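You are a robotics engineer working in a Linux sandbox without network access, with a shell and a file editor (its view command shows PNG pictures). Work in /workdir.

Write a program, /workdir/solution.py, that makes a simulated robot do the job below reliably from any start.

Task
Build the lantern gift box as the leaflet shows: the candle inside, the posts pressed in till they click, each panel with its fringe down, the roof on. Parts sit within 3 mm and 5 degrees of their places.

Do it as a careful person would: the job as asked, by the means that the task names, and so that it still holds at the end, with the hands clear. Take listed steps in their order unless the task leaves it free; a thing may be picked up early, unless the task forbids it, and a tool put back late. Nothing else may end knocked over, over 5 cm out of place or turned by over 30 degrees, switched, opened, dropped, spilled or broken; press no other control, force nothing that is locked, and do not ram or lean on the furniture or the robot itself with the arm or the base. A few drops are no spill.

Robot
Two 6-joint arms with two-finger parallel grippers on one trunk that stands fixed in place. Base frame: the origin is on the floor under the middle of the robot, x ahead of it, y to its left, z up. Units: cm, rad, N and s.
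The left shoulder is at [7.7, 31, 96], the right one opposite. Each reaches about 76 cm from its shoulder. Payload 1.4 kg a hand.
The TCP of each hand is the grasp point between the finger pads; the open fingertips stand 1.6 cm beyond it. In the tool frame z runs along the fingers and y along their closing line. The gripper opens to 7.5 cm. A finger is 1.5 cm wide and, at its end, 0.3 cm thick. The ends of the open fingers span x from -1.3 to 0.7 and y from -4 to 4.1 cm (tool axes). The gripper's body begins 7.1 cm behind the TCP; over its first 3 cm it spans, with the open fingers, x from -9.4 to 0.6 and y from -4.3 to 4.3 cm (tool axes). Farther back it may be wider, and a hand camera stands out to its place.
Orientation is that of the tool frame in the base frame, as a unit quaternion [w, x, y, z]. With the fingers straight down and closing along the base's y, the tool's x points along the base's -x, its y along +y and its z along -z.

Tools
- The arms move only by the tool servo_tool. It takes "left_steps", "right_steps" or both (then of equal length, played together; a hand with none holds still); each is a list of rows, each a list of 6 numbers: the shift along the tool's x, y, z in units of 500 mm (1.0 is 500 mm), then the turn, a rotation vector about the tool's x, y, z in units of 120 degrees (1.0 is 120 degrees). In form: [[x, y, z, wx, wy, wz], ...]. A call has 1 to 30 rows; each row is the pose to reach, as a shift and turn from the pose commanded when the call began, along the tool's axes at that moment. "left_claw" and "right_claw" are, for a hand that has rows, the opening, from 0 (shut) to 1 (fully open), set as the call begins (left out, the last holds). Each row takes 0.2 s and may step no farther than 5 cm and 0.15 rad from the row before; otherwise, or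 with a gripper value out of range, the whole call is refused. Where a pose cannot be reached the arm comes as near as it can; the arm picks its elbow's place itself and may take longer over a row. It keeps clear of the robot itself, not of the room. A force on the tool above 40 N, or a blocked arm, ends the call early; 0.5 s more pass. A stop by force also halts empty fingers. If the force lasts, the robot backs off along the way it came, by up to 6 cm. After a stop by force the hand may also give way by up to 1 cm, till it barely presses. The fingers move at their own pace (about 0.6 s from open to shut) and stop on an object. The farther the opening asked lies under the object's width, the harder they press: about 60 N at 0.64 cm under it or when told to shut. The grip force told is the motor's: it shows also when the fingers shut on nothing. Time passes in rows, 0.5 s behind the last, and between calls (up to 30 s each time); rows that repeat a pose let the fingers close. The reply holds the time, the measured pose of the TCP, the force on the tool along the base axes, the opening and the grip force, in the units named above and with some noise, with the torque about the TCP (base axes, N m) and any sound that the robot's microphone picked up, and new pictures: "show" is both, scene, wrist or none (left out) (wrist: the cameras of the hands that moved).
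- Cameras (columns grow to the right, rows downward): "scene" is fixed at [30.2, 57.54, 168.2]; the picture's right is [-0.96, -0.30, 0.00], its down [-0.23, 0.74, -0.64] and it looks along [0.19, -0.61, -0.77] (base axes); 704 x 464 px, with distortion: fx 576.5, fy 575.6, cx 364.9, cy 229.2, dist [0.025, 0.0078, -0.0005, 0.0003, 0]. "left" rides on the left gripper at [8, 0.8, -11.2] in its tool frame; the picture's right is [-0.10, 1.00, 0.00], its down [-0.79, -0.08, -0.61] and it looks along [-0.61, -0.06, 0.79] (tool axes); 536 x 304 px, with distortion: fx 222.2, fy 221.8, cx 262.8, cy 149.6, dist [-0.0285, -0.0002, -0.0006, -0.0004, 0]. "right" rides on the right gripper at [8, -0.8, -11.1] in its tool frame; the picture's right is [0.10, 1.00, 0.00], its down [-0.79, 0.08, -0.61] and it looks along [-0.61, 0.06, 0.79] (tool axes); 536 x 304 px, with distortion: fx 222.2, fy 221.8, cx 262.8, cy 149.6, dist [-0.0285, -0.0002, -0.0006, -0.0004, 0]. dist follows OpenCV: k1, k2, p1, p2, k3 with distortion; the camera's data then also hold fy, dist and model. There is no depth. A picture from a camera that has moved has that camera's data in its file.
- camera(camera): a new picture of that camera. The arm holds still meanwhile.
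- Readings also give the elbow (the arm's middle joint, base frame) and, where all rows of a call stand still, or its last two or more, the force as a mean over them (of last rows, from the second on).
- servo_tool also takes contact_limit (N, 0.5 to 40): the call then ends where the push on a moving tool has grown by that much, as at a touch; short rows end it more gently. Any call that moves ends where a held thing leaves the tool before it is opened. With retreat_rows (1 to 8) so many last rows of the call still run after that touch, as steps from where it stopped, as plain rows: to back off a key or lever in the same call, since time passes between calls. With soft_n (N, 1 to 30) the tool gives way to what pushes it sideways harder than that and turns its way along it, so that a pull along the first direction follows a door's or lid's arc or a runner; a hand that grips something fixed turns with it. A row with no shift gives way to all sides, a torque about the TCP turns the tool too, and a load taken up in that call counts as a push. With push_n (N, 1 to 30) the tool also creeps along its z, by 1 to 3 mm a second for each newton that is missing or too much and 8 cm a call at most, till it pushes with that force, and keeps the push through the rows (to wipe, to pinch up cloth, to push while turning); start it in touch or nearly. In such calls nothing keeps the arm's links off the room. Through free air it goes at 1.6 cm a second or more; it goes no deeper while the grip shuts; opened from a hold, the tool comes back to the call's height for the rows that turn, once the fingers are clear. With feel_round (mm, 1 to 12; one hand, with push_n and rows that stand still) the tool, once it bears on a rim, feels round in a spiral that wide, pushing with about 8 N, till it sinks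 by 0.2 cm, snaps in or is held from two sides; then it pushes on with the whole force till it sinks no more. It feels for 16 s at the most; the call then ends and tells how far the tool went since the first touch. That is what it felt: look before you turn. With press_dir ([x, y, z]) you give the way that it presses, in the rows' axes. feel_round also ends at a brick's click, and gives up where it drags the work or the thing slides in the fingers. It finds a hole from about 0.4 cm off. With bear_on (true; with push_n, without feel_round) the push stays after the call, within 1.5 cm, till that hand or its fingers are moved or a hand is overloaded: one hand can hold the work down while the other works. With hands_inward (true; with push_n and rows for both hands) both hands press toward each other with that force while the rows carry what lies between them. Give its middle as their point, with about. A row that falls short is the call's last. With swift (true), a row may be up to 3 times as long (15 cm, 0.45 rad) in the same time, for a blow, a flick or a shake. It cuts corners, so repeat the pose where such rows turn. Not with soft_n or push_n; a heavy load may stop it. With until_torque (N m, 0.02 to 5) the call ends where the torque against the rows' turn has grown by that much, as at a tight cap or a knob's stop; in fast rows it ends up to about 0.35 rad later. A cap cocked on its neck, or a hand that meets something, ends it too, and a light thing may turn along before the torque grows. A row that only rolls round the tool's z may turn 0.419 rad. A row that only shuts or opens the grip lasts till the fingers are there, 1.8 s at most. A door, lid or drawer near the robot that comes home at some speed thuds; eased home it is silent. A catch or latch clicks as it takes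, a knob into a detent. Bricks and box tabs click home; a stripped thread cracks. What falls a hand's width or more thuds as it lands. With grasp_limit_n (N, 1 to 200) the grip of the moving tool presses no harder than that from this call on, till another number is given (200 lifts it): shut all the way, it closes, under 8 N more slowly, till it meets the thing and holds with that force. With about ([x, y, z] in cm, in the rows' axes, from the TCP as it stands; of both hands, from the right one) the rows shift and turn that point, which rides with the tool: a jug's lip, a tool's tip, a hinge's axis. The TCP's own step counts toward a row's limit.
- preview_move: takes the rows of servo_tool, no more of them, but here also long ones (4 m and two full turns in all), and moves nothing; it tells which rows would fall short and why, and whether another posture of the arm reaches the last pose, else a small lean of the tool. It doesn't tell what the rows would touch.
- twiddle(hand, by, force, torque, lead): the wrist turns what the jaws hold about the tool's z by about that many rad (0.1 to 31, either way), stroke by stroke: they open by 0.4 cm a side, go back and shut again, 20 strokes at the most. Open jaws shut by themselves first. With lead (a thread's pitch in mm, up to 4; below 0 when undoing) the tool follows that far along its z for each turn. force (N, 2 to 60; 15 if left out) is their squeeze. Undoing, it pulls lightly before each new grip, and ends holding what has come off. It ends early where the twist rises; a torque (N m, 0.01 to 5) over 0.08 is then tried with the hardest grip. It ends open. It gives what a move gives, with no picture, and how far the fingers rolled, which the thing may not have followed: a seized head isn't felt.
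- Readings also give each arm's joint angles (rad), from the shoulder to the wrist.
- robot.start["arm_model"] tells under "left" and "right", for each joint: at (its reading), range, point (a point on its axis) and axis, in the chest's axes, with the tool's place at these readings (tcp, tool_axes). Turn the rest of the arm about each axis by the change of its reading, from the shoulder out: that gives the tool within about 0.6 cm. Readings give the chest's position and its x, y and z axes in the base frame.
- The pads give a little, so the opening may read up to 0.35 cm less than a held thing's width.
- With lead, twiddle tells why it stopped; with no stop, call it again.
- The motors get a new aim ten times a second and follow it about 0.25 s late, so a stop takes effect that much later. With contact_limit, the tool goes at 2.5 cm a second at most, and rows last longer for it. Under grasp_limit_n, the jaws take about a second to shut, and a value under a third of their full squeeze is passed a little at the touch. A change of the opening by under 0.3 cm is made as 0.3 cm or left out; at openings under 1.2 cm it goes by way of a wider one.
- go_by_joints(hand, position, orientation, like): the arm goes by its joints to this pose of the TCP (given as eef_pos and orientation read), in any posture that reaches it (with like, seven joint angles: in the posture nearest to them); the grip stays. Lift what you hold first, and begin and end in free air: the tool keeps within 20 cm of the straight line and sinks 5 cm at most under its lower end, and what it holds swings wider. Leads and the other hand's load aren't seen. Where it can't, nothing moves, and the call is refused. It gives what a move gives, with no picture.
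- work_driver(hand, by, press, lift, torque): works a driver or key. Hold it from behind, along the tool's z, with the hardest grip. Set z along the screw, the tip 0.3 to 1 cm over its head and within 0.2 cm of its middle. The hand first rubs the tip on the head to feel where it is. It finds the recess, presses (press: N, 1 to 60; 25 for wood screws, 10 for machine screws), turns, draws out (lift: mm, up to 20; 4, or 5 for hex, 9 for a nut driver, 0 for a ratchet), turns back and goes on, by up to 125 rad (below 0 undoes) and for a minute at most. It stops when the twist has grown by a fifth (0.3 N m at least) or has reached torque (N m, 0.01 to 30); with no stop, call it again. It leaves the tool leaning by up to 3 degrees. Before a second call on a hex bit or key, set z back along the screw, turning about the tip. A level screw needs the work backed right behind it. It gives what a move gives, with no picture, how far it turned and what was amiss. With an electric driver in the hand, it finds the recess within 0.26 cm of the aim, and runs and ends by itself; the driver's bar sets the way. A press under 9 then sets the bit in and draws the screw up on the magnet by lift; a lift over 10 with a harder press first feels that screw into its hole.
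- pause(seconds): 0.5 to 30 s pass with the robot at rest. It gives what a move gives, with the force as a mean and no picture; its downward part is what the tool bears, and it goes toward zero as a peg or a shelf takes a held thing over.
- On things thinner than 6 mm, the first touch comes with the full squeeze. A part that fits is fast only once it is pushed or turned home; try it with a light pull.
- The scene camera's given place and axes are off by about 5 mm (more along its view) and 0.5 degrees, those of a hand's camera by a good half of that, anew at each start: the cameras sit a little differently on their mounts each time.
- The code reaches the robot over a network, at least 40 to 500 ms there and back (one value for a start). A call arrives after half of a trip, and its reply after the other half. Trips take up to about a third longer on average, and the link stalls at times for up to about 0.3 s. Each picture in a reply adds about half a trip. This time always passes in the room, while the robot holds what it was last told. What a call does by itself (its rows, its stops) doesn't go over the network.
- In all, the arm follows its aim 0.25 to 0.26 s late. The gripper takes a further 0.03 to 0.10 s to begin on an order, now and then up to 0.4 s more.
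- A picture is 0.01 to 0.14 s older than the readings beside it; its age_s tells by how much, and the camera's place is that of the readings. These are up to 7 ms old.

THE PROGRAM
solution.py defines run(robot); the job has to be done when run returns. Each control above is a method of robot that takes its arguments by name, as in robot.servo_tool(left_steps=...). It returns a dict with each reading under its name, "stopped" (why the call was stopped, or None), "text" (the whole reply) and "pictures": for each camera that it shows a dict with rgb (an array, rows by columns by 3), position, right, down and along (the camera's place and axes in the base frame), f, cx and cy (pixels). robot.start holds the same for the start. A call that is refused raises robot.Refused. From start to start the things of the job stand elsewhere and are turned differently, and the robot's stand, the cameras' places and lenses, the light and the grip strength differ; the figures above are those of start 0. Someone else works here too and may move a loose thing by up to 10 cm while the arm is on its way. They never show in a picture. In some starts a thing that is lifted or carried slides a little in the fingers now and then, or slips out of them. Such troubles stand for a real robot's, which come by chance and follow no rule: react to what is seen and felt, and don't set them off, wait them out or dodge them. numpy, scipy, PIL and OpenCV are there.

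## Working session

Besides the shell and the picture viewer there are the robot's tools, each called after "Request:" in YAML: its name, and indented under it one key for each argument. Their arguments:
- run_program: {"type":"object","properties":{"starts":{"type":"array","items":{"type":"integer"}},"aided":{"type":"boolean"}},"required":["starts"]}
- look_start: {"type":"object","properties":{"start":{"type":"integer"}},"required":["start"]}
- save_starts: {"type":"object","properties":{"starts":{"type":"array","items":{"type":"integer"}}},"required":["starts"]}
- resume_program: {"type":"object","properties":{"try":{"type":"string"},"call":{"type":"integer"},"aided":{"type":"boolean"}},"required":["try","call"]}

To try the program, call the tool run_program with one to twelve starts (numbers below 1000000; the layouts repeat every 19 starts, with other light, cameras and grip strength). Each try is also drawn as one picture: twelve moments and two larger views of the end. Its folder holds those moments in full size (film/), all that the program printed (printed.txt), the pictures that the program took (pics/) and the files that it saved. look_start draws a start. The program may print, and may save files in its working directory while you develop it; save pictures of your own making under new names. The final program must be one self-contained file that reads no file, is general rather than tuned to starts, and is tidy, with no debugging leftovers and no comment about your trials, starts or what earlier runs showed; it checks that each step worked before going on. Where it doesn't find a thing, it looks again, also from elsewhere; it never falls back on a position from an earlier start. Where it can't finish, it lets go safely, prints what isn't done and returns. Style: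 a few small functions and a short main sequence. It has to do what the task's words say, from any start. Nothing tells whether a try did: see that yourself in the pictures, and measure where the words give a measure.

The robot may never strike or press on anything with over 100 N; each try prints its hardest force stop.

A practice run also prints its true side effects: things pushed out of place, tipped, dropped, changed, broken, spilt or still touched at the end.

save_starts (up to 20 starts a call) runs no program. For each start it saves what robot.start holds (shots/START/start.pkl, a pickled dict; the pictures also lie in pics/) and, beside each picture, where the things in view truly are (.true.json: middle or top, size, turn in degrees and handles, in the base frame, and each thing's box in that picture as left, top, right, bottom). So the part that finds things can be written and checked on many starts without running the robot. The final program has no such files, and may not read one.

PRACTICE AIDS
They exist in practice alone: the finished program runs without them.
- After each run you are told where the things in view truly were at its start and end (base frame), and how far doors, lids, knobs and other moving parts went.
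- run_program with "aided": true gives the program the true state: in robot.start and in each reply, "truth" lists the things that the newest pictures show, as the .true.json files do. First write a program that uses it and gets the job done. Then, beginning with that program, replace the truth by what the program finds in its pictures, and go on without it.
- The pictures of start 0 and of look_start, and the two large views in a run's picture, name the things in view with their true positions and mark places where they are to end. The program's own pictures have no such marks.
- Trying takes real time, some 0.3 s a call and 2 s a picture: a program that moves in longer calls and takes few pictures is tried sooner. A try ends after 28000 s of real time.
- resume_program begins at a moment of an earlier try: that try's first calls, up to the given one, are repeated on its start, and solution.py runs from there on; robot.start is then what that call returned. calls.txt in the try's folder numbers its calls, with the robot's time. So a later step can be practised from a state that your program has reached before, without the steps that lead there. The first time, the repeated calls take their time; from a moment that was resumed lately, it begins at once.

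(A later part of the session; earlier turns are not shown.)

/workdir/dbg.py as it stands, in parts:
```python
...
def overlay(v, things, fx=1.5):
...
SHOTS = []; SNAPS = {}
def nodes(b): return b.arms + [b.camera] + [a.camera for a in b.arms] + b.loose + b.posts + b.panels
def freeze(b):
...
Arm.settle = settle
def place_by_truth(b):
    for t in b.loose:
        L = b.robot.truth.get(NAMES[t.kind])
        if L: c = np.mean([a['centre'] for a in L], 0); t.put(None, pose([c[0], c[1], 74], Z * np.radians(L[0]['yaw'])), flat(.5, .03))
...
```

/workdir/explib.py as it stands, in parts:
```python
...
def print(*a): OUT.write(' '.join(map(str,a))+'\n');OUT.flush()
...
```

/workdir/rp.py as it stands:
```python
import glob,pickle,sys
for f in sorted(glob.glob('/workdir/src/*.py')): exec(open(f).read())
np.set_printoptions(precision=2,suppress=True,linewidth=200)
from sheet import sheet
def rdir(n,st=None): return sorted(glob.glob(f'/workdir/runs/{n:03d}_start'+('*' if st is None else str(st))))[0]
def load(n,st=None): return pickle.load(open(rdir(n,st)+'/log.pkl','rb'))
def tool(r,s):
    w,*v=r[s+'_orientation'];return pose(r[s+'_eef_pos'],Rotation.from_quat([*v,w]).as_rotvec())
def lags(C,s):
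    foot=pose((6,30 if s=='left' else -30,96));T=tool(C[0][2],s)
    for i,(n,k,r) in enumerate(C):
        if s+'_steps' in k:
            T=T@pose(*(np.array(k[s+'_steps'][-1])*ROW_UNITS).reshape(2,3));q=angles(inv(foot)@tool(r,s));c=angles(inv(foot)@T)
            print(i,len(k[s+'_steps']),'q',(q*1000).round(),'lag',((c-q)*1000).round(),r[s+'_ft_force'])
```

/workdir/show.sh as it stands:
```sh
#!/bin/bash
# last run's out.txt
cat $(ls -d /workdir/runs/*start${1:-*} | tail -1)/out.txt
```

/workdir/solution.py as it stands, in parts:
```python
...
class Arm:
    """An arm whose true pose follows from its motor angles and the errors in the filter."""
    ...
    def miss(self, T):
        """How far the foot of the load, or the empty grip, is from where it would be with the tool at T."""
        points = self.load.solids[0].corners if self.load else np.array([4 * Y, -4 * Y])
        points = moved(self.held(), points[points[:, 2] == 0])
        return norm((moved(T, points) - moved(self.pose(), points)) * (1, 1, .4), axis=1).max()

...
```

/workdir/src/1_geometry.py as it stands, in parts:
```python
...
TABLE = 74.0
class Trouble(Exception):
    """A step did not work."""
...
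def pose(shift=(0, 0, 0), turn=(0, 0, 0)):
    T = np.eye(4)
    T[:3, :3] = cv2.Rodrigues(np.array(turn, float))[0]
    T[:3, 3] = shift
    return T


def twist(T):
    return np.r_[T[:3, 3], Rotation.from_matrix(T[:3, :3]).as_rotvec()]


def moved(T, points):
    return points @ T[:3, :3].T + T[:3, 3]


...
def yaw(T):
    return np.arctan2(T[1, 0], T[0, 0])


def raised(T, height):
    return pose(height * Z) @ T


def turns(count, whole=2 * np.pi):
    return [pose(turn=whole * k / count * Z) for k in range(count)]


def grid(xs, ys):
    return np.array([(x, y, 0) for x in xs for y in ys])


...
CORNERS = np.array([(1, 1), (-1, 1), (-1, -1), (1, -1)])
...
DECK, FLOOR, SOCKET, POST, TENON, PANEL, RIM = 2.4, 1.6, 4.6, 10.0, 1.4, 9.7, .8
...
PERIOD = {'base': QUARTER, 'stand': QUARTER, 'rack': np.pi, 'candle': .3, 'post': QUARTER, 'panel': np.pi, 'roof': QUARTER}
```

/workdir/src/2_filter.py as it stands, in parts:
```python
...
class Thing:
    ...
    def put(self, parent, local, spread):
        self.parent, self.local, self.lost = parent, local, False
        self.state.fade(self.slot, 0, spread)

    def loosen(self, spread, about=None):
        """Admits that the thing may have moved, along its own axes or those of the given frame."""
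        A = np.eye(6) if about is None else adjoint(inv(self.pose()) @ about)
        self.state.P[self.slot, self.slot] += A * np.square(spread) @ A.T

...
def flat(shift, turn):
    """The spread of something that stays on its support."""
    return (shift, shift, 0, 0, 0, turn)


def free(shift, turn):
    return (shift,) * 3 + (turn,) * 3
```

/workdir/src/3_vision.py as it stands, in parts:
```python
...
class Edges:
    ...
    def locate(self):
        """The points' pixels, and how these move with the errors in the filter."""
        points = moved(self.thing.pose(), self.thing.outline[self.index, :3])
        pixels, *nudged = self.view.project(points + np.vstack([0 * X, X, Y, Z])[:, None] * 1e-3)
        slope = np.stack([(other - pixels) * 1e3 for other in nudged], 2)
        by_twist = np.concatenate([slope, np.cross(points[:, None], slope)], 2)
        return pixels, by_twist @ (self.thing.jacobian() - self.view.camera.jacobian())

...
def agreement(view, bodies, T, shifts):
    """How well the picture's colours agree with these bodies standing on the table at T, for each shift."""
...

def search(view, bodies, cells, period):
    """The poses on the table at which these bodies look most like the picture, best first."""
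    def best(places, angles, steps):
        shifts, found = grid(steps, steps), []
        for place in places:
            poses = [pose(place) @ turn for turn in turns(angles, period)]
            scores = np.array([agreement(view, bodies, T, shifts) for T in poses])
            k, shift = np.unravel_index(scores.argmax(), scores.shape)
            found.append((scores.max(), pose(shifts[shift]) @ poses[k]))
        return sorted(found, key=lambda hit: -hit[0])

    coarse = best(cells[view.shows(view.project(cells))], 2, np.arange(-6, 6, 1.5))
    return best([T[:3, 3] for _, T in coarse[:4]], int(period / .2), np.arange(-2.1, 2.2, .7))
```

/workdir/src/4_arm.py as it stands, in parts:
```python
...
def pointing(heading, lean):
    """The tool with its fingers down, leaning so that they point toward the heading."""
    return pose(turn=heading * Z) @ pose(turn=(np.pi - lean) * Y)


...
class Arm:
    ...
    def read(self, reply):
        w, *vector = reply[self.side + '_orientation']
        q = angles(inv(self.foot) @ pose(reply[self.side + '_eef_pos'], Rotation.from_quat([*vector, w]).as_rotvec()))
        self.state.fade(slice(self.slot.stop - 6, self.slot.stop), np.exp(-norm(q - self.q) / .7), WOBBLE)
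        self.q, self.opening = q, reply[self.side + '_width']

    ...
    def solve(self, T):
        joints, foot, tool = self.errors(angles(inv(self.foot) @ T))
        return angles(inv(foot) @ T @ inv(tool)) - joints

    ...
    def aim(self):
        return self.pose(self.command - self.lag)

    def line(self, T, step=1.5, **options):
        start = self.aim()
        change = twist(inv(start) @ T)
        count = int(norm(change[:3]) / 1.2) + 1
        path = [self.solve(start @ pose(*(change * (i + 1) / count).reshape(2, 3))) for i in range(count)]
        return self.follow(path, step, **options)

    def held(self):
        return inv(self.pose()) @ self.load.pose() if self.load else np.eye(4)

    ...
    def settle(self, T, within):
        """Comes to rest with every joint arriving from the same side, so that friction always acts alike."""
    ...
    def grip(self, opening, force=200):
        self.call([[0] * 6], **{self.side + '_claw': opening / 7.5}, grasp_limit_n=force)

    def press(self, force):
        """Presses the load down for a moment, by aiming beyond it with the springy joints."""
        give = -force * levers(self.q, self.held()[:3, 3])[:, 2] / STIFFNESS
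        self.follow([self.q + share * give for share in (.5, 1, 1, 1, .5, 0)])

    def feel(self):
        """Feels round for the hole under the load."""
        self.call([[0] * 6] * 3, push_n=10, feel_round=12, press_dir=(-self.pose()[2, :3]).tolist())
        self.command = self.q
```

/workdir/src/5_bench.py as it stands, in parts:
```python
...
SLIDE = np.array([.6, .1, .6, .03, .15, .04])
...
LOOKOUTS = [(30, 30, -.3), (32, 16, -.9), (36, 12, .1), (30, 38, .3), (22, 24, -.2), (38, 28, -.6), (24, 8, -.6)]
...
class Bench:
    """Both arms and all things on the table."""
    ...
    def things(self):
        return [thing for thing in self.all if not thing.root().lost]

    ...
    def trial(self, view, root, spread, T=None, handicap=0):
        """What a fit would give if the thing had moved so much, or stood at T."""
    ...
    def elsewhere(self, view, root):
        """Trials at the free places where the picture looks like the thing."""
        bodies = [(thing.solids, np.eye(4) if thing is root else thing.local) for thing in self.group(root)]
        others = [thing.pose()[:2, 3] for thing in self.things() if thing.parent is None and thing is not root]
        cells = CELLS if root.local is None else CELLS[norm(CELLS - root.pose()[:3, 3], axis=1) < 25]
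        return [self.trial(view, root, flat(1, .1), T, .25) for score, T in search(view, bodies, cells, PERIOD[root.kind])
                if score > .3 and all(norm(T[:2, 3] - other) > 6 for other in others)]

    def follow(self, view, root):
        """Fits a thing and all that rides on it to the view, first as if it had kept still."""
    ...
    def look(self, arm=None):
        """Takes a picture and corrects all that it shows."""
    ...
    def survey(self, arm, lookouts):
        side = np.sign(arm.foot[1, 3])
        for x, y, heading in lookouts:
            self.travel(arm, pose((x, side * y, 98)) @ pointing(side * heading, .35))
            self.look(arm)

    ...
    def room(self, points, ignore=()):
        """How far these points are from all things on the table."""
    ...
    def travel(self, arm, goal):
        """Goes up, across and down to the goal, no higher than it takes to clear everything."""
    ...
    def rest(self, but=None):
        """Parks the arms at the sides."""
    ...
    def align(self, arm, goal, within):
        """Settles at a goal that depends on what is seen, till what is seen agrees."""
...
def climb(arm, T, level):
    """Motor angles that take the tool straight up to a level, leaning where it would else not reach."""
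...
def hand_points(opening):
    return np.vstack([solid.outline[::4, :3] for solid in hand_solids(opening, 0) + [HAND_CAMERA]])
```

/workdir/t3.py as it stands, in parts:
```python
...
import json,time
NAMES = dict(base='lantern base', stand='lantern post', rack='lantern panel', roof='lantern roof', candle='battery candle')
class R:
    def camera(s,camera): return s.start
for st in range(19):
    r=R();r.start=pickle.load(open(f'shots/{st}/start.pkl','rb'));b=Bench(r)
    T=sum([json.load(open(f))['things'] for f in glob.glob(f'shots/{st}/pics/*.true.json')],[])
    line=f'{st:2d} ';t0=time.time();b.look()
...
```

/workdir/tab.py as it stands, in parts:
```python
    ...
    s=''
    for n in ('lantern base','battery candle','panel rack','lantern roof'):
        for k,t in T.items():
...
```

```bash
cd /workdir; python - <<'EOF'
s=open('src/3_vision.py').read()
s=s.replace('''def search(view, bodies, cells, period):
    """The poses on the table at which these bodies look most like the picture, best first."""''','''def search(view, bodies, cells, period, taken):
    """The poses on the table, away from the taken places, at which these bodies look most like the picture."""''')
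s=s.replace('''            scores = np.array([agreement(view, bodies, T, shifts) for T in poses])
''','''            vacant = (norm((place + shifts)[:, None] - np.reshape(taken, (-1, 3)), axis=2) > 7).all(1)
            scores = np.array([agreement(view, bodies, T, shifts) for T in poses]) * vacant
''')
open('src/3_vision.py','w').write(s)
s=open('src/5_bench.py').read()
s=s.replace('''        others = [thing.pose()[:2, 3] for thing in self.things() if thing.parent is None and thing is not root]
''','''        taken = [thing.pose()[:3, 3] for thing in self.things() if thing.parent is None and thing is not root]
''').replace('''        return [self.trial(view, root, flat(1, .1), T, .25) for score, T in search(view, bodies, cells, PERIOD[root.kind])
                if score > .3 and all(norm(T[:2, 3] - other) > 6 for other in others)]
''','''        return [self.trial(view, root, flat(1, .1), T, handicap=.25)
                for score, T in search(view, bodies, cells, PERIOD[root.kind], taken) if score > .3]
''')
open('src/5_bench.py','w').write(s)
EOF
cat > src/6_job.py <<'EOF'


# ---------------------------------------------------------------- choosing how to take and where to put

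Plan = namedtuple('Plan', 'cost arm part grasp seat')


def grasps(kind):
    """Tool poses in the part's frame, with their lean."""
    way = WAYS[kind]
    for turn, lean in product(turns(way.headings), np.radians(range(5, 62, 5))):
        if kind == 'base':
            for side in (4.25, -4.25):
                yield lean, turn @ pose((0, side, way.grip)) @ pointing(0, lean) @ pose((-.5 * np.sin(lean), 0, -1.6))
        else:
            yield lean, turn @ pose(way.grip * Z) @ pointing(0, lean)


def strain(arm, T, rise):
    """How awkward it is to work between this pose and so much above it."""
    postures = [arm.solve(T), arm.solve(raised(T, rise))]
    spare = min(map(leeway, postures))
    if spare < .03:
        return np.inf
    return 2 * max(0, .15 - spare) + max(0, .95 - min(q[2] for q in postures)) + .05 * abs(postures[0][5])


def plan(bench, parts, seats, rise):
    """The easiest way to take one of the parts to one of the seats, which are poses in the room."""
    way, options = WAYS[parts[0].kind], []
    for arm, part, (lean, grasp) in product(bench.arms, parts, grasps(parts[0].kind)):
        cost = abs(lean - way.lean) + strain(arm, part.pose() @ grasp, way.approach)
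        for seat in seats if cost < np.inf else ():
            options.append(Plan(cost + strain(arm, seat @ grasp, rise), arm, part, grasp, seat))
    best, points = Plan(np.inf, *[None] * 4), hand_points(way.opening)
    for option in sorted(options, key=lambda option: option.cost):
        if option.cost >= best.cost:
            break
        gap = min(bench.room(moved(T @ option.grasp, points), [option.part]) for T in (option.part.pose(), option.seat))
        cost = option.cost + .3 * max(0, 1.2 - gap)
        if gap > .1 and cost < best.cost:
            best = option._replace(cost=cost)
    if not best.arm:
        raise Trouble(f'the {parts[0].kind} is out of reach')
    return best


def vacant_place(bench, thing, near):
    """A place on the table with room around it."""
    places = grid(np.arange(33, 43, 1.5), np.arange(-21, 22, 1.5)) + TABLE * Z
    group = bench.group(thing)
    return pose(min(places, key=lambda place: norm(place[:2] - near)
                    + 6 * max(0, 3.5 - bench.room(thing.outline[::3, :3] + place, group))))


def within_reach(bench, part, T):
    return any(lean < WAYS[part.kind].lean + .3 and strain(arm, T @ grasp, WAYS[part.kind].approach) < .4
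               for arm, (lean, grasp) in product(bench.arms, grasps(part.kind)))


def nearer(bench, holder):
    """The shortest clear shift that brings all parts in a holder within easy reach."""
    group = bench.group(holder)
    outline = moved(holder.pose(), holder.outline[::3, :3])
    for shift in sorted(grid(np.arange(-20, 1, 2), np.arange(-12, 13, 2)), key=norm):
        clear = not shift.any() or bench.room(np.vstack([outline + shift * share for share in (.5, 1)]), group) > 2.5
        if clear and all(within_reach(bench, part, pose(shift) @ part.pose()) for part in group[1:]):
            return shift
    return 0 * Z


# ---------------------------------------------------------------- taking and putting

def take(bench, way_to):
    """Closes the fingers on a part. Returns how far the part was off the planned grasp."""
    _, arm, part, grasp, _ = way_to
    way, root, planned = WAYS[part.kind], part.root(), part.pose()

    def above():
        if root.lost or norm(part.pose()[:3, 3] - planned[:3, 3]) > 4:
            raise Trouble(f'the {root.kind} has moved')
        return raised(part.pose() @ grasp, way.approach)

    arm.grip(way.opening)
    bench.travel(arm, above())
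    bench.look(arm)
    bench.align(arm, above, way.tolerance)
    if not root.seen:
        root.lost = True
    arm.line(raised(above(), -way.approach - (part is bench.base)))
    bench.look(arm)
    if part is bench.base:
        arm.line(arm.pose())
    off = twist(inv(arm.pose()) @ part.pose() @ grasp)
    if root.lost or norm(off[:2]) > .7:
        raise Trouble(f'the {part.kind} is not between the fingers')
    arm.grip(0, way.squeeze)
    say('  took', part.kind, arm.opening, off * [1, 1, 1, 57, 57, 57])
    if abs(arm.opening - way.width) > min(.35, .6 * way.width):
        raise Trouble(f'the fingers missed the {part.kind}')
    return pose(off[:3] * (1, 0, 1), off[3:] * Y)


def lift(bench, way_to):
    _, arm, part, grasp, _ = way_to
    part.put(arm, take(bench, way_to) @ inv(grasp), free(0, 0))
    part.loosen(.15 * SLIDE, arm.pose())
    arm.load = part
    arm.line(raised(part.pose() @ grasp, 2.5), step=1)
    bench.look(arm)


def withdraw(arm, way):
    arm.load = None
    arm.grip(way.opening)
    arm.line(raised(arm.pose(), way.approach + 1))


def put_down(bench, arm, place):
    """Stands the load on the table."""
    part, tool = arm.load, place @ inv(arm.held())
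    tool = raised(tool, -part.outline[:, 2].min() if part.kind == 'post' else 0)
    bench.travel(arm, raised(tool, 2.5))
    arm.settle(raised(tool, 1.2), .4)
    arm.line(raised(tool, -.8))
    T = part.pose()
    part.put(None, pose((*T[:2, 3], TABLE), yaw(T) * Z), flat(.4, .04))
    withdraw(arm, WAYS[part.kind])
    bench.look(arm)


def drag(bench, handle, shift):
    """Slides a holder over the table by one of the parts that stand in it."""
    holder, way = handle.parent, WAYS[handle.kind]
    way_to = plan(bench, [handle], [pose(shift) @ handle.pose()], way.approach)
    take(bench, way_to)
    arm = way_to.arm
    start = arm.pose()
    arm.line(pose(shift) @ arm.aim(), step=1)
    arm.line(arm.pose())
    T = arm.pose() @ inv(start) @ holder.pose()
    holder.put(None, pose((*T[:2, 3], TABLE), yaw(T) * Z), flat(.7, .07))
    withdraw(arm, way)
    bench.look(arm)


def set_in(bench, arm, seat):
    """Sets the load into a seat that is given in the base's frame."""
    part, way, random = arm.load, WAYS[arm.load.kind], np.random.default_rng(0)

    def tool(height):
        if bench.base.lost:
            raise Trouble('the base has moved')
        return pose(aside) @ raised(bench.base.pose() @ seat @ inv(arm.held()), height)

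    def offset():
        return moved(inv(bench.base.pose() @ seat) @ part.pose(), part.foot) - part.foot

    def rel():
        return twist(inv(bench.base.pose() @ seat) @ part.pose()) * [1, 1, 1, 57, 57, 57]

    aside = 0 * Z
    bench.travel(arm, tool(way.sinks + 2))
    bench.look(arm)
    for _ in range(8):
        bench.align(arm, lambda: tool(way.sinks + .6), .12)
        arm.snapped = False
        say('  hover', rel())
        arm.line(tool(way.sinks - (.6 if part.kind == 'post' else 1.4)), step=.4)
        say('  down', rel())
        if part.kind == 'post':
            if offset()[:, 2].mean() > way.sinks - .3:
                arm.feel()
                say('  felt', rel(), arm.snapped)
            else:
                arm.line(tool(0))
            for force in (12, 20, 28, 36):
                if not arm.snapped and offset()[:, 2].mean() < .8:
                    arm.press(force)
                    say('  press', force, rel(), arm.snapped)
        elif offset()[:, 2].max() < way.sinks - .4:
            arm.line(tool(-.6))
        bench.base.loosen(flat(.15, .01))
        bench.look(arm)
        say('  end', rel(), offset()[:, 2].max(), abs(offset()[:, :2]).max())
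        if arm.snapped if part.kind == 'post' else offset()[:, 2].max() < .4 and abs(offset()[:, :2].mean(0)).max() < .4:
            part.put(bench.base, seat, free(.08, .01))
            withdraw(arm, way)
            bench.look(arm)
            say('  left at', bench.state.x[part.slot] * [1, 1, 1, 57, 57, 57], part.match)
            return
        arm.line(raised(arm.pose(), way.sinks + 1.2 - offset()[:, 2].min()))
        aside = random.uniform(-.15, .15, 3) * (1, 1, 0)
    raise Trouble(f'the {part.kind} does not go in')


def persist(bench, step, *things):
    """Does a step, and after a trouble looks again and tries anew."""
    for attempts_left in (3, 2, 1, 0):
        try:
            for thing in things:
                bench.locate(thing.root())
            return step()
        except Trouble as trouble:
            say('TROUBLE', trouble)
            back_off(bench)
            if not attempts_left:
                raise


def back_off(bench):
    for arm in bench.arms:
        if arm.load and arm.opening < .4 * WAYS[arm.load.kind].width:
            part, arm.load = arm.load, None
            part.put(None, part.pose(), free(0, 0))
            part.lost = True
        if arm in bench.busy:
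            if not arm.load:
                arm.grip(max(arm.opening, min(arm.opening + 1.5, 7.5)))
            arm.follow(climb(arm, arm.pose(), min(arm.pose()[2, 3] + 9, 100)))
            bench.look(arm)


# ---------------------------------------------------------------- the job

def bring_base(bench):
    """Stands the base where both arms reach all of it."""
    def step():
        place = vacant_place(bench, bench.base, (34, 2))
        way_to = plan(bench, [bench.base], [place @ turn for turn in turns(4)], 2.5)
        tell_plan(way_to)
        if not way_to.arm.load:
            lift(bench, way_to)
        put_down(bench, way_to.arm, way_to.seat)

    persist(bench, step, bench.base)


def install(bench, parts, seat):
    """Takes the handiest of the parts to a seat in the base."""
    way, way_to = WAYS[parts[0].kind], None
    seats = [seat @ turn for turn in turns(way.symmetry)]

    def step():
        nonlocal way_to
        if not (way_to and way_to.arm.load):
            way_to = plan(bench, parts, [bench.base.pose() @ each for each in seats], way.sinks + 1.5)
            tell_plan(way_to)
            way_to = way_to._replace(seat=min(seats, key=lambda each: norm(bench.base.pose() @ each - way_to.seat)))
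            lift(bench, way_to)
        set_in(bench, way_to.arm, way_to.seat)

    persist(bench, step, bench.base, *parts)


def unload(bench, holder, seats):
    """Installs all parts from a holder. One that stands too far is drawn near, and pushed back by its last part."""
    bench.locate(holder)
    parts, home, shift = bench.group(holder)[1:], holder.pose(), nearer(bench, holder)
    handle = min(parts, key=lambda part: min(norm((part.pose() - arm.foot)[:2, 3]) for arm in bench.arms))
    say('SHIFT', holder.kind, shift)
    if shift.any():
        persist(bench, lambda: drag(bench, handle, shift), holder)
    for seat in seats:
        others = [part for part in parts if part.parent is not bench.base and not (part is handle and shift.any())]
        back = (home - holder.pose())[:3, 3]
        if not others and norm(back) > 3:
            persist(bench, lambda: drag(bench, handle, back * (1 - 1.5 / norm(back))), holder)
        install(bench, others or [handle], seat)


def build(bench):
    bench.rest()
    bench.look()
    for arm in bench.arms:
        bench.survey(arm, LOOKOUTS[:3])
    for thing in bench.loose:
        bench.locate(thing)
    bring_base(bench)
    install(bench, [bench.candle], pose(FLOOR * Z))
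    foot = min((arm.foot for arm in bench.arms), key=lambda foot: norm((foot - bench.stand.pose())[:2, 3]))
    sockets = [pose((x, y, DECK)) for x, y in CORNERS * SOCKET]
    unload(bench, bench.stand, sorted(sockets, key=lambda seat: -norm((bench.base.pose() @ seat - foot)[:2, 3])))
    unload(bench, bench.rack, [turn @ pose((0, SOCKET, DECK)) for turn in turns(4)])
    install(bench, [bench.roof], pose((DECK + POST - RIM) * Z))


def run(robot):
    bench = Bench(robot)
    try:
        build(bench)
    except (Trouble, robot.Refused) as trouble:
        missing = [part.kind for part in bench.all[3:] if part.parent is not bench.base]
        print(f'Stopped: {trouble}. Not done: {", ".join(missing)}.')
        for arm in bench.arms:
            if arm.load:
                put_down(bench, arm, vacant_place(bench, arm.load, arm.pose()[:2, 3]))
    bench.rest()
    bench.look()
EOF
python - <<'EOF'
s=open('/workdir/src/1_geometry.py').read()
s+='''
Way = namedtuple('Way', 'grip headings lean symmetry opening width squeeze approach tolerance sinks')
WAYS = {
    'base': Way(FLOOR, 4, .17, 4, 6, 4.1, 200, 2.4, .25, 0),
    'candle': Way(3.1, 12, .17, 12, 6.5, 4, 25, 5, .25, DECK - FLOOR),
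    'post': Way(4.8, 4, .26, 4, 3.8, 1.72, 200, 7.7, .25, TENON),
    'panel': Way(PANEL - 1.5, 2, .17, 2, 2, .21, 200, 4, .2, POST),
    'roof': Way(5.8, 12, .17, 4, 4.5, 2.05, 200, 4, .2, RIM),
}
'''
open('/workdir/src/1_geometry.py','w').write(s)
EOF
cat > t4.py <<'EOF'
exec(open('rp.py').read())
import json,time
say=lambda *a:None
NAMES = dict(base='lantern base', stand='lantern post', rack='lantern panel', roof='lantern roof', candle='battery candle')
class R: pass
def P(b,parts,seat):
    way=WAYS[parts[0].kind];p=plan(b,parts,[b.base.pose()@seat@t for t in turns(way.symmetry)],way.sinks+1.5)
    p.part.put(b.base,inv(b.base.pose())@p.seat,free(0,0));return f'{p.arm.side[0]}{np.degrees(np.arccos(-p.grasp[2,2])):.0f}/{p.cost:.1f}'
for st in map(int,sys.argv[1:]) if sys.argv[1:] else range(19):
    r=R();r.start=pickle.load(open(f'shots/{st}/start.pkl','rb'));b=Bench(r);t0=time.time()
    T=sum([json.load(open(f))['things'] for f in glob.glob(f'shots/{st}/pics/*.true.json')],[])
    for root in b.loose:
        L={tuple(t['centre']):t for t in T if t['name']==NAMES[root.kind]}
        H=[t for t in T if t['name']=={'stand':'post stand','rack':'panel rack'}.get(root.kind)]
        if not L: print('no',root.kind);continue
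        c=H[0]['centre'] if H else np.mean(list(L),0);root.put(None,pose((c[0],c[1],74),Z*np.radians(list(L.values())[0]['yaw'])),free(0,0))
    out=[f'{st:2d}']
    try:
        place=vacant_place(b,b.base,(34,2));p=plan(b,[b.base],[place@t for t in turns(4)],2.5);out+=[f'base {place[:2,3]} {p.arm.side[0]}{np.degrees(np.arccos(-p.grasp[2,2])):.0f}'];b.base.put(None,p.seat,free(0,0))
        if not b.candle.lost: out+=['ca',P(b,[b.candle],pose(FLOOR*Z))]
        foot = min((arm.foot for arm in b.arms), key=lambda foot: norm((foot - b.stand.pose())[:2, 3]))
        sockets = sorted([pose((x, y, DECK)) for x, y in CORNERS * SOCKET],key=lambda seat: -norm((b.base.pose() @ seat - foot)[:2, 3]))
        for holder,seats in((b.stand,sockets),(b.rack,[turn @ pose((0, SOCKET, DECK)) for turn in turns(4)])):
            parts,home,shift=b.group(holder)[1:],holder.pose(),nearer(b,holder);out+=['|',holder.kind[:2],str(shift[:2].astype(int))]
            handle=min(parts, key=lambda part: min(norm((part.pose() - arm.foot)[:2, 3]) for arm in b.arms))
            def D(s): p=plan(b,[handle],[pose(s)@handle.pose()],WAYS[handle.kind].approach);holder.put(None,pose(s)@holder.pose(),free(0,0));out.append(f'D{np.degrees(np.arccos(-p.grasp[2,2])):.0f}/{p.cost:.1f}')
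            if shift.any(): D(shift)
            for seat in seats:
                others = [part for part in parts if part.parent is not b.base and not (part is handle and shift.any())]
                back = (home - holder.pose())[:3, 3]
                if not others and norm(back)>3: D(back*(1-1.5/norm(back)))
                out.append(P(b,others or [handle],seat))
        out+=['| ro',P(b,[b.roof],pose((DECK + POST - RIM) * Z))]
    except Trouble as x: out.append('FAIL '+str(x))
    print(*out,'%.0fs'%(time.time()-t0))
EOF
python t4.py
```

```text
 0 base [34.5  1.5] r10 ca l45/0.7 | st [0 0] r15/0.1 r15/0.1 r15/0.1 r20/0.1 | ra [0 0] l10/0.2 l10/0.2 l10/0.2 l20/0.5 | ro r15/0.1 3s
 1 base [34.5 -1.5] l10 ca l10/0.2 | st [0 0] r15/0.1 r15/0.1 r15/0.1 r15/0.1 | ra [-4  0] D10/0.1 l20/0.3 l15/0.3 l15/0.4 D10/0.1 l10/0.2 | ro r10/0.0 3s
 2 base [33. -3.] r10 ca l10/0.2 | st [0 0] r15/0.0 r15/0.0 r15/0.0 r15/0.1 | ra [-6  2] D15/0.3 l15/0.2 l20/0.3 l30/0.6 D10/0.1 l20/0.3 | ro r15/0.2 3s
 3 base [34.5  1.5] l10 ca l10/0.2 | st [0 0] r15/0.1 r15/0.1 r20/0.1 r20/0.1 | ra [-8  2] D10/0.2 l10/0.2 l10/0.2 l20/0.6 D10/0.1 l10/0.2 | ro r20/0.2 3s
 4 base [34.5  1.5] l15 ca l10/0.3 | st [0 0] r15/0.1 r15/0.1 r15/0.1 r25/0.3 | ra [0 0] l10/0.2 l10/0.2 l10/0.2 l10/0.2 | ro r10/0.0 3s
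 5 base [33.   1.5] l25 ca l35/0.6 | st [0 0] l15/0.2 l15/0.1 l15/0.1 l15/0.1 | ra [0 0] l10/0.1 l10/0.1 l10/0.1 l10/0.2 | ro r10/0.0 3s
 6 base [34.5  1.5] l10 ca l10/0.2 | st [0 0] r15/0.1 r15/0.1 r15/0.1 r15/0.2 | ra [0 0] l10/0.2 l10/0.2 l10/0.2 l10/0.2 | ro r10/0.0 3s
 7 base [34.5  1.5] r10 ca l20/0.3 | st [0 0] r20/0.2 r25/0.2 r35/0.4 l35/0.4 | ra [0 0] l10/0.2 l10/0.2 l10/0.2 l10/0.2 | ro r10/0.0 3s
 8 base [34.5  1.5] l10 ca l10/0.2 | st [0 0] r15/0.1 r15/0.1 r20/0.2 r25/0.2 | ra [0 0] l10/0.2 l10/0.2 l10/0.2 l10/0.2 | ro r10/0.0 3s
 9 base [34.5  1.5] l50 ca r20/0.3 | st [0 0] r15/0.1 r15/0.1 r15/0.1 r20/0.1 | ra [0 0] l10/0.2 l10/0.2 l10/0.2 l10/0.2 | ro r20/0.2 3s
10 base [33.   1.5] l10 ca l10/0.2 | st [0 0] r15/0.1 r15/0.1 r20/0.1 r25/0.2 | ra [0 0] l10/0.2 l10/0.2 l10/0.2 l15/0.3 | ro r25/0.3 3s
11 base [34.5  1.5] l15 ca l10/0.2 | st [0 0] r15/0.1 r15/0.1 r20/0.1 r25/0.2 | ra [0 0] l10/0.2 l10/0.1 l10/0.1 l10/0.2 | ro r20/0.2 3s
12 base [34.5 -1.5] r10 ca l35/0.6 | st [0 0] r15/0.1 r20/0.1 r20/0.2 r30/0.4 | ra [0 0] l10/0.1 l10/0.1 l20/0.3 l15/0.2 | ro r50/0.7 2s
13 base [34.5  1.5] l10 ca l20/0.4 | st [-12  -4] D50/0.7 r25/0.2 r25/0.4 r35/0.7 D45/0.6 r45/0.6 | ra [0 0] l10/0.2 l10/0.2 l10/0.2 l10/0.2 | ro r10/0.0 4s
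14 base [34.5  1.5] l10 ca l45/0.7 | st [0 0] r20/0.1 r15/0.2 r30/0.3 r25/0.4 | ra [0 0] l10/0.2 l10/0.2 l10/0.2 l30/0.5 | ro r10/0.0 3s
15 base [34.5  1.5] l10 ca l10/0.2 | st [0 0] r20/0.1 r20/0.2 r35/0.4 r35/0.4 | ra [0 0] l10/0.2 l10/0.2 l10/0.2 l10/0.2 | ro r10/0.0 3s
16 base [34.5  1.5] r10 ca l10/0.2 | st [0 0] r15/0.1 r15/0.1 r15/0.1 r15/0.1 | ra [-8  4] D10/0.2 l10/0.2 l10/0.2 l10/0.4 D10/0.2 l10/0.2 | ro r10/0.0 3s
17 base [34.5  1.5] l20 ca l10/0.2 | st [0 0] r15/0.1 r15/0.1 r15/0.1 r15/0.1 | ra [-4  0] D10/0.1 l10/0.2 l20/0.3 l35/0.6 D10/0.1 l10/0.1 | ro r10/0.0 3s
18 base [34.5  1.5] r55 ca r10/0.2 | st [0 0] r15/0.1 r15/0.1 r15/0.1 r15/0.1 | ra [0 0] l10/0.1 l10/0.1 l20/0.3 l30/0.5 | ro r30/0.4 3s
```

```bash
cd /workdir; python - <<'EOF'
import re
s=open('src/6_job.py').read()
L=s.split('\n');out=[]
for i,l in enumerate(L):
    if re.match(r'\s*(say|tell_plan)\(',l): l+='  #D'
    out.append(l)
s='\n'.join(out)
s=s.replace('''    def rel():
        return twist(inv(bench.base.pose() @ seat) @ part.pose()) * [1, 1, 1, 57, 57, 57]

''','''    rel = lambda: twist(inv(bench.base.pose() @ seat) @ part.pose()) * [1, 1, 1, 57, 57, 57]  #D
''')
open('src/6_job.py','w').write(s)
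s=open('dbg.py').read()
i=s.index('def nodes');j=s.index('def place_by_truth')
s=s[:i]+'''def nodes(b): return b.arms + [b.camera] + [a.camera for a in b.arms] + b.all
def freeze(b):
    N = nodes(b); ix = lambda t: None if t is None else N.index(t)
    return dict(x=b.state.x, P=b.state.P, busy=[ix(a) for a in b.busy], things=[(ix(t.parent), t.local, t.lost) for t in N[2:]], arms=[(a.q, a.command, a.lag, a.opening, ix(a.load)) for a in b.arms])
def restore(b, d):
    N = nodes(b); get = lambda i: None if i is None else N[i]
    b.state.x, b.state.P, b.busy = d['x'], d['P'], [get(i) for i in d['busy']]
    for t, (p, l, lost) in zip(N[2:], d['things']): t.parent, t.local, t.lost = get(p), l, lost
    for a, (q, c, l, o, i) in zip(b.arms, d['arms']): a.q, a.command, a.lag, a.opening, a.load = q, c, l, o, get(i)
def thaw(robot, folder, n):
    C, _, S = pickle.load(open(f'/workdir/runs/{folder}/log.pkl', 'rb')); now = robot.start
    robot.start = C[0][2]; b = Bench(robot); robot.start = now; restore(b, pickle.loads(S[n]))
    return b
_look = Bench.look
def look(self, arm=None, *a, **k):
    v = _look(self, arm, *a, **k); n = len(CALLS) - 1
    cv2.imwrite(f'o{n:03d}.jpg', overlay(v, self.things()))
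    SHOTS.append((n, v.camera.pose(), v.blinds and [(e.opening, e.pose()) for e in self.arms], [(t.kind, t.pose(), self.things().index(t.root()), isinstance(t.parent, Arm)) for t in self.things()]))
    SNAPS[n] = pickle.dumps(freeze(self))
    say('  look', n, arm.side[0] if arm else 's', ' '.join(t.kind[:2] + ('LOST' if t.lost else f'{t.seen:.2f}') for t in self.all if t.root() is t and (t.seen is not None or t.lost)),
        *(['held', twist(arm.held() @ inv(arm.load.local)) * [1, 1, 1, 57, 57, 57]] if arm and arm.load else []))
    return v
Bench.look = look
_settle = Arm.settle
def settle(self, T, *a, **k):
    n = len(CALLS); s = _settle(self, T, *a, **k); say('  settle', len(CALLS) - 1, 'x%d' % (len(CALLS) - n), self.miss(T)); return s
Arm.settle = settle
def tell_plan(p): say('PLAN', len(CALLS) - 1, 't%d' % CALLS[-1][2].get('clock', 0), p.part.kind, p.arm.side, p.cost, 'lean %d' % round(np.degrees(np.arccos(-p.grasp[2, 2]))), p.part.pose()[:2, 3], p.seat[:2, 3])
'''+s[j:]
open('dbg.py','w').write(s)
EOF
cat > mk.sh <<'EOF'
#!/bin/bash
# mk.sh [experiment.py] : builds solution.py with the debug wrapper; mk.sh final : without
cd /workdir
if [ "$1" = final ]; then cat src/*.py | grep -v '#D$' > solution.py; else cat src/*.py $1 dbg.py > solution.py; fi
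EOF
./mk.sh; python -m pyflakes solution.py 2>&1 | head
```

```text
python3.13: No module named pyflakes
```

Request:
run_program:
  starts: [22,32,28,19]
  aided: true

```text
start 22: the program ran to its end; ended at 1880 s after 748 calls; force stops 0; side effects: none; picture: runs/015_start22/film.png
truly, at the start (base frame, cm): lantern base middle [48.5, 5.6, 75.2], turned -27.0 degrees; battery candle middle [46.8, 43.7, 76.8], turned 23.0 degrees; lantern panel middle [54.4, 26.7, 79.6], turned -109.0 degrees; lantern panel middle [57.9, 25.5, 79.6], turned -109.0 degrees; lantern panel middle [61.4, 24.3, 79.6], turned -109.0 degrees; lantern panel middle [65.0, 23.2, 79.6], turned -109.0 degrees; lantern roof middle [57.0, -40.3, 77.5], turned 70.0 degrees; lantern post middle [48.9, -16.2, 80.5], turned -76.0 degrees; lantern post middle [54.3, -14.8, 80.5], turned -76.0 degrees; lantern post middle [50.2, -21.6, 80.5], turned -76.0 degrees; lantern post middle [55.6, -20.3, 80.5], turned -76.0 degrees; yellow gift soap middle [49.0, 71.5, 75.6], turned 0.0 degrees; post stand middle [52.2, -18.2, 75.1], turned -76.0 degrees
truly, at the end (base frame, cm): lantern base middle [35.0, 2.8, 75.2], turned -4.0 degrees; battery candle middle [35.0, 2.8, 78.5], turned -72.0 degrees; lantern panel middle [54.4, 26.7, 79.6], turned -109.0 degrees; lantern panel middle [57.9, 25.5, 79.6], turned -109.0 degrees; lantern panel middle [61.4, 24.3, 79.6], turned -109.0 degrees; lantern panel middle [65.0, 23.2, 79.6], turned -109.0 degrees; lantern roof middle [57.0, -40.3, 77.5], turned 70.0 degrees; lantern post middle [48.5, -16.3, 80.5], turned -76.0 degrees; lantern post middle [39.9, 7.1, 80.7], turned -5.0 degrees; lantern post middle [49.8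, -21.7, 80.5], turned -76.0 degrees; lantern post middle [33.7, 14.7, 79.7], turned -89.0 degrees; yellow gift soap middle [49.0, 71.5, 75.6], turned 0.0 degrees
truly, parts that move: red gift tray right inner wall turns from 90 (shut) to 0 (open) degrees: 0 at the start, 0 to 0 on the way, 0 at the end; red gift tray right wall top turns from 90 (shut) to 0 (open) degrees: 0 at the start, 0 to 0 on the way, 0 at the end; red gift tray right outer wall turns from 90 (shut) to 0 (open) degrees: 0 at the start, 0 to 0 on the way, 0 at the end
Stopped: the post does not go in. Not done: roof, post, post, post, panel, panel, panel, panel.

start 32: the program ran to its end; ended at 1139 s after 593 calls; force stops 6, the hardest at 49 N; side effects: none; picture: runs/015_start32/film.png
truly, at the start (base frame, cm): lantern base middle [41.6, 4.3, 75.2], turned 178.0 degrees; battery candle middle [58.7, 30.3, 76.8], turned 28.0 degrees; lantern panel middle [40.5, 27.2, 79.6], turned -118.0 degrees; lantern panel middle [43.7, 25.5, 79.6], turned -118.0 degrees; lantern panel middle [47.0, 23.8, 79.6], turned -118.0 degrees; lantern panel middle [50.3, 22.0, 79.6], turned -118.0 degrees; lantern roof middle [41.9, -30.4, 77.5], turned 146.0 degrees; lantern post middle [63.5, 0.3, 80.5], turned -94.0 degrees; lantern post middle [69.1, -0.1, 80.5], turned -94.0 degrees; lantern post middle [63.1, -5.3, 80.5], turned -94.0 degrees; lantern post middle [68.7, -5.7, 80.5], turned -94.0 degrees; panel rack middle [45.4, 24.6, 75.2], turned -118.0 degrees; yellow gift soap middle [44.0, 76.5, 75.6], turned 0.0 degrees
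truly, at the end (base frame, cm): lantern base middle [33.0, 4.4, 75.2], turned 163.0 degrees; battery candle middle [32.9, 4.6, 78.5], turned -2.0 degrees; lantern panel middle [34.3, 8.9, 81.2], turned 163.0 degrees; lantern panel middle [26.9, 14.8, 75.5], turned -66.0 degrees; lantern panel middle [47.0, 23.8, 79.6], turned -118.0 degrees; lantern panel middle [50.3, 22.0, 79.6], turned -118.0 degrees; lantern roof middle [41.9, -30.4, 77.5], turned 146.0 degrees; lantern post middle [38.7, 7.4, 80.7], turned -17.0 degrees; lantern post middle [36.0, -1.3, 80.7], turned -107.0 degrees; lantern post middle [27.2, 1.4, 80.7], turned -17.0 degrees; lantern post middle [29.9, 10.2, 80.7], turned -17.0 degrees; panel rack middle [45.4, 24.6, 75.2], turned -118.0 degrees
Stopped: the panel does not go in. Not done: roof, panel, panel, panel.

start 28: the program crashed; ended at 826 s after 356 calls; force stops 0; side effects: ln panel1 is still touched; picture: runs/015_start28/film.png
truly, at the start (base frame, cm): lantern base middle [63.8, 5.4, 75.2], turned -92.0 degrees; battery candle middle [52.0, -4.0, 76.8], turned 85.0 degrees; lantern panel middle [38.8, 17.8, 79.6], turned -102.0 degrees; lantern panel middle [42.5, 17.0, 79.6], turned -102.0 degrees; lantern panel middle [46.1, 16.2, 79.6], turned -102.0 degrees; lantern panel middle [49.7, 15.5, 79.6], turned -102.0 degrees; lantern roof middle [57.1, -39.7, 77.5], turned 73.0 degrees; lantern post middle [49.8, -16.4, 80.5], turned -104.0 degrees; lantern post middle [55.3, -17.8, 80.5], turned -104.0 degrees; lantern post middle [48.4, -21.8, 80.5], turned -104.0 degrees; lantern post middle [53.9, -23.2, 80.5], turned -104.0 degrees; yellow gift soap middle [44.0, 66.5, 75.6], turned 0.0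 degrees; panel rack middle [44.3, 16.6, 75.2], turned -102.0 degrees; red gift tray right inner wall middle [42.0, 76.7, 74.1], turned to 0.0 degrees (shut 90.0, open 0.0); red gift tray right front ear middle [32.4, 82.0, 74.1], turned to 0.0 degrees (shut 90.0, open 0.0); red gift tray right wall top middle [42.0, 79.5, 74.1], turned to 0.0 degrees (shut 90.0, open 0.0)
truly, at the end (base frame, cm): lantern base middle [36.8, -1.2, 75.2], turned 170.0 degrees; battery candle middle [36.8, -1.1, 78.5], turned 104.0 degrees; lantern panel middle [37.6, 3.3, 81.2], turned -10.0 degrees; lantern panel middle [36.9, -12.6, 82.7], turned -179.0 degrees; lantern panel middle [46.0, 16.3, 79.6], turned -102.0 degrees; lantern panel middle [49.6, 15.5, 79.6], turned -102.0 degrees; lantern roof middle [57.1, -39.7, 77.5], turned 73.0 degrees; lantern post middle [42.1, 2.6, 80.7], turned -100.0 degrees; lantern post middle [31.5, -4.9, 80.7], turned -9.0 degrees; lantern post middle [40.6, -6.5, 80.7], turned -99.0 degrees; lantern post middle [33.1, 4.2, 80.7], turned -10.0 degrees; post stand middle [51.3, -19.9, 75.1], turned -104.0 degrees; panel rack middle [44.2, 16.6, 75.2], turned -102.0 degrees
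truly, parts that move: red gift tray right inner wall turns from 90 (shut) to 0 (open) degrees: 0 at the start, 0 to 0 on the way, 0 at the end; red gift tray right front ear turns from 90 (shut) to 0 (open) degrees: 0 at the start, 0 to 0 on the way, 0 at the end; red gift tray right wall top turns from 90 (shut) to 0 (open) degrees: 0 at the start, 0 to 0 on the way, 0 at the end; red gift tray right outer wall turns from 90 (shut) to 0 (open) degrees: 0 at the start, 0 to 0 on the way, 0 at the end
Stopped: out of reach. Not done: roof, panel, panel, panel.
Traceback (most recent call last):
  File "solution.py", line 1050, in run
    build(bench)
    ~~~~~^^^^^^^
  File "solution.py", line 1043, in build
    unload(bench, bench.rack, [turn @ pose((0, SOCKET, DECK)) for turn in turns(4)])
    ~~~~~~^^^^^^^^^^^^^^^^^^^^^^^^^^^^^^^^^^^^^^^^^^^^^^^^^^^^^^^^^^^^^^^^^^^^^^^^^^
  File "solution.py", line 1028, in unload
    install(bench, others or [handle], seat)
    ~~~~~~~^^^^^^^^^^^^^^^^^^^^^^^^^^^^^^^^^
  File "solution.py", line 1012, in install
    persist(bench, step, bench.base, *parts)
    ~~~~~~~^^^^^^^^^^^^^^^^^^^^^^^^^^^^^^^^^
  File "solution.py", line 962, in persist
    return step()
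  File "solution.py", line 1010, in step
    set_in(bench, way_to.arm, way_to.seat)
    ~~~~~~^^^^^^^^^^^^^^^^^^^^^^^^^^^^^^^^
  File "solution.py", line 925, in set_in
    bench.align(arm, lambda: tool(way.sinks + .6), .12)
    ~~~~~~~~~~~^^^^^^^^^^^^^^^^^^^^^^^^^^^^^^^^^^^^^^^^
  File "solution.py", line 737, in align
    arm.settle(goal(), within)
    ~~~~~~~~~~^^^^^^^^^^^^^^^^
  File "solution.py", line 1117, in settle
    n = len(CALLS); s = _settle(self, T, *a, **k); say('  settle', len(CALLS) - 1, 'x%d' % (len(CALLS) - n), self.miss(T)); return s
                        ~~~~~~~^^^^^^^^^^^^^^^^^^
  File "solution.py", line 578, in settle
    raise Trouble('out of reach')
<run_path>.Trouble: out of reach

During handling of the above exception, another exception occurred:

Traceback (most recent call last):
  File "solution.py", line 1129, in run
    try: _run(Spy(robot))
         ~~~~^^^^^^^^^^^^
  File "solution.py", line 1056, in run
    put_down(bench, arm, vacant_place(bench, arm.load, arm.pose()[:2, 3]))
    ~~~~~~~~^^^^^^^^^^^^^^^^^^^^^^^^^^^^^^^^^^^^^^^^^^^^^^^^^^^^^^^^^^^^^^
  File "solution.py", line 885, in put_down
    arm.settle(raised(tool, 1.2), .4)
    ~~~~~~~~~~^^^^^^^^^^^^^^^^^^^^^^^
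  File "solution.py", line 1117, in settle
    n = len(CALLS); s = _settle(self, T, *a, **k); say('  settle', len(CALLS) - 1, 'x%d' % (len(CALLS) - n), self.miss(T)); return s
                        ~~~~~~~^^^^^^^^^^^^^^^^^^
  File "solution.py", line 578, in settle
    raise Trouble('out of reach')
<run_path>.Trouble: out of reach

start 19: the program ran to its end; ended at 450 s after 257 calls; force stops 0; side effects: none; picture: runs/015_start19/film.png
truly, at the start (base frame, cm): lantern base middle [44.3, 1.0, 75.2], turned -176.0 degrees; battery candle middle [67.0, 26.8, 76.8], turned -160.0 degrees; lantern panel middle [46.0, 23.7, 79.6], turned -121.0 degrees; lantern panel middle [49.2, 21.8, 79.6], turned -121.0 degrees; lantern panel middle [52.3, 19.8, 79.6], turned -121.0 degrees; lantern panel middle [55.5, 17.9, 79.6], turned -121.0 degrees; lantern roof middle [55.3, -38.9, 77.5], turned 16.0 degrees; lantern post middle [48.0, -12.9, 80.5], turned -98.0 degrees; lantern post middle [53.5, -13.7, 80.5], turned -98.0 degrees; lantern post middle [47.2, -18.5, 80.5], turned -98.0 degrees; lantern post middle [52.7, -19.3, 80.5], turned -98.0 degrees; panel rack middle [50.8, 20.8, 75.2], turned -121.0 degrees; yellow gift soap middle [49.0, 71.5, 75.6], turned 0.0 degrees
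truly, at the end (base frame, cm): lantern base middle [34.2, 1.8, 75.2], turned 179.0 degrees; battery candle middle [35.0, -12.8, 76.8], turned -158.0 degrees; lantern panel middle [46.0, 23.7, 79.6], turned -121.0 degrees; lantern panel middle [49.2, 21.8, 79.6], turned -121.0 degrees; lantern panel middle [52.3, 19.8, 79.6], turned -121.0 degrees; lantern panel middle [55.5, 17.9, 79.6], turned -121.0 degrees; lantern roof middle [55.3, -38.9, 77.5], turned 16.0 degrees; lantern post middle [48.0, -12.9, 80.5], turned -98.0 degrees; lantern post middle [53.5, -13.7, 80.5], turned -98.0 degrees; lantern post middle [47.2, -18.5, 80.5], turned -98.0 degrees; lantern post middle [52.7, -19.3, 80.5], turned -98.0 degrees; yellow gift soap middle [49.0, 71.5, 75.6], turned 0.0 degrees
Stopped: the candle does not go in. Not done: roof, candle, post, post, post, post, panel, panel, panel, panel.
```

```bash
cd /workdir; ./show.sh 19 | cut -c1-170 | head -75
```

```text
  look 3 s baLOST st0.91 ra0.90 ro0.96 ca0.96
  look 5 l ba0.88 st1.00 ra0.98 ro0.89 ca0.92
  look 7 l ba0.90 st0.96 ra0.96 ro0.80 ca0.90
  look 9 l ba0.87 st0.98 ra0.97 ro0.97
  look 12 r ba0.99 st1.00 ra0.95 ro0.73
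  look 14 r ba0.92 st0.98 ra0.98 ro1.00 ca0.92
  look 16 r ba0.83 st0.97 ra0.94 ro0.83 ca1.00
PLAN 16 t38 base left 0.07 lean 10 [44.6   0.95] [34.5  1.5]
  look 21 l ba0.97 st0.98 ra0.94
  settle 22 x1 0.22
  look 23 l ba0.95 st0.98 ra0.96
  settle 24 x1 0.07
  look 25 l ba0.96 st0.99 ra0.95
  look 27 l ba0.95 st0.99 ra0.94
  took base 4.09 [ 0.16  0.1   0.71  0.18  0.49 -0.26]
  look 31 l ba0.97 st0.99 ra0.94 held [-0.01 -0.   -0.    0.24 -0.16 -0.14]
  settle 34 x2 0.11
  look 38 l ba0.92 st0.99 ra0.97 ro0.69
PLAN 38 t79 candle left 0.68 lean 45 [67.06 26.9 ] [34.51  1.54]
  look 41 l ra1.00 ca0.85
  settle 43 x2 0.17
  look 44 l ra0.94 ca0.74
  look 46 l ra0.67
  took candle 3.95 [-0.08  0.03 -0.05  0.54 -0.18  0.37]
  look 49 l ra0.56 ca0.50 held [-0.05 -0.   -0.09 -0.03 -0.07  0.06]
  look 51 l ba0.79 st0.93 ra0.86 ro0.58 ca0.68 held [ 0.01 -0.01 -0.39 -0.23 -1.18  0.35]
  settle 53 x2 0.06
  look 54 l ba0.81 st0.91 ra0.82 ro0.62 ca0.70 held [ 0.01 -0.   -0.39 -0.37 -1.32  0.44]
  hover [ 0.09  0.06  1.46 -0.09 -0.43 -0.13]
  down [ 1.12 -0.93  0.9  -2.1  -3.01  0.62]
  look 56 l ba0.79 st1.00 ra0.93 ro0.60 ca0.71 held [ 0.01 -0.   -0.39 -0.47 -1.37  0.45]
  end [ 1.14 -0.97  0.93 -2.12 -3.22  0.68] 1.04 1.16
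  settle 58 x1 0.11
  look 59 l ba0.81 st1.00 ra0.98 ro0.60 ca0.64 held [ 0.01 -0.   -0.39 -0.45 -1.31  0.4 ]
  settle 60 x1 0.08
  look 61 l ba0.81 st1.00 ra0.98 ro0.62 ca0.66 held [ 0.01 -0.   -0.4  -0.52 -1.27  0.39]
  hover [ 0.08 -0.03  1.41  0.1  -0.06 -0.13]
  down [ 1.15 -1.13  0.91 -2.24 -2.66  0.51]
  look 63 l ba0.81 st1.00 ra0.97 ro0.56 ca0.77 held [ 0.01  0.   -0.4  -0.56 -1.33  0.38]
  end [ 1.15 -1.12  0.94 -2.28 -2.89  0.52] 1.05 1.16
  settle 65 x1 0.06
  look 66 l ba0.80 st1.00 ra0.98 ro0.61 ca0.66 held [ 0.01 -0.   -0.4  -0.59 -1.3   0.29]
  hover [-0.11  0.09  1.31 -0.04  0.47  0.17]
  down [-0.06  0.09  0.71 -0.27 -1.07  0.65]
  look 68 l ba0.76 st1.00 ra0.96 ro0.61 ca0.74 held [-0.05 -0.02 -0.38 -0.74  0.   -0.03]
  end [-0.16  0.06  0.81  0.29 -0.    0.78] 0.81 0.18
  settle 70 x1 0.10
  look 71 l ba0.78 st1.00 ra0.94 ro0.60 ca0.44 held [-0.04 -0.01 -0.39 -0.85 -0.21  0.02]
  hover [-0.03  0.15  1.26  0.01 -0.21  0.23]
  down [-0.03  0.09  0.73 -0.33 -0.65  0.14]
  look 73 l ba0.77 st1.00 ra0.98 ro0.61 ca0.64 held [-0.03 -0.01 -0.4  -0.89 -0.04 -0.26]
  end [-0.15  0.04  0.82 -0.36 -0.55  0.36] 0.84 0.16
  settle 75 x1 0.07
  look 76 l ba0.80 st1.00 ra0.98 ro0.60 ca0.55 held [-0.03 -0.01 -0.41 -0.99 -0.13 -0.21]
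  hover [ 0.23  0.15  1.35  0.03 -0.23 -0.04]
  down [ 1.35 -0.88  0.99 -2.44 -3.1   0.32]
  look 78 l ba0.79 st1.00 ra0.97 ro0.66 ca0.53 held [-0.02 -0.01 -0.41 -1.06 -0.28 -0.23]
  end [ 1.35 -0.92  0.97 -2.52 -3.33  0.29] 1.09 1.36
  settle 80 x1 0.04
  look 81 l ba0.80 st1.00 ra0.98 ro0.60 ca0.51 held [-0.02 -0.01 -0.4  -1.14 -0.41 -0.28]
  hover [ 0.16 -0.06  1.38 -0.12 -0.04  0.02]
  down [ 1.3  -1.08  0.94 -2.36 -2.81  0.48]
  look 83 l ba0.81 st1.00 ra0.95 ro0.62 ca0.58 held [-0.02 -0.01 -0.4  -1.22 -0.53 -0.31]
  end [ 1.26 -1.16  0.96 -2.43 -3.03  0.45] 1.07 1.27
  settle 85 x1 0.09
  look 86 l ba0.80 st1.00 ra0.98 ro0.61 ca0.59 held [-0.    0.   -0.4  -1.28 -1.08 -0.37]
  hover [ 0.01  0.12  1.47 -0.38 -0.57  0.28]
  down [ 0.02  0.1   0.76 -0.34 -0.81  0.35]
  look 88 l ba0.76 st1.00 ra0.98 ro0.63 ca0.61 held [ 0.02 -0.   -0.44 -1.2  -0.59 -0.75]
  end [-0.16  0.06  0.83 -0.34 -0.29  0.44] 0.84 0.17
  settle 90 x1 0.05
  look 91 l ba0.78 st1.00 ra0.98 ro0.63 ca0.62 held [ 0.02  0.   -0.43 -1.28 -0.84 -0.73]
  settle 92 x1 0.08
  look 93 l ba0.78 st1.00 ra0.98 ro0.63 ca0.55 held [ 0.01  0.   -0.43 -1.31 -0.89 -0.68]
  hover [-0.07  0.03  1.36 -0.   -0.12 -0.  ]
```

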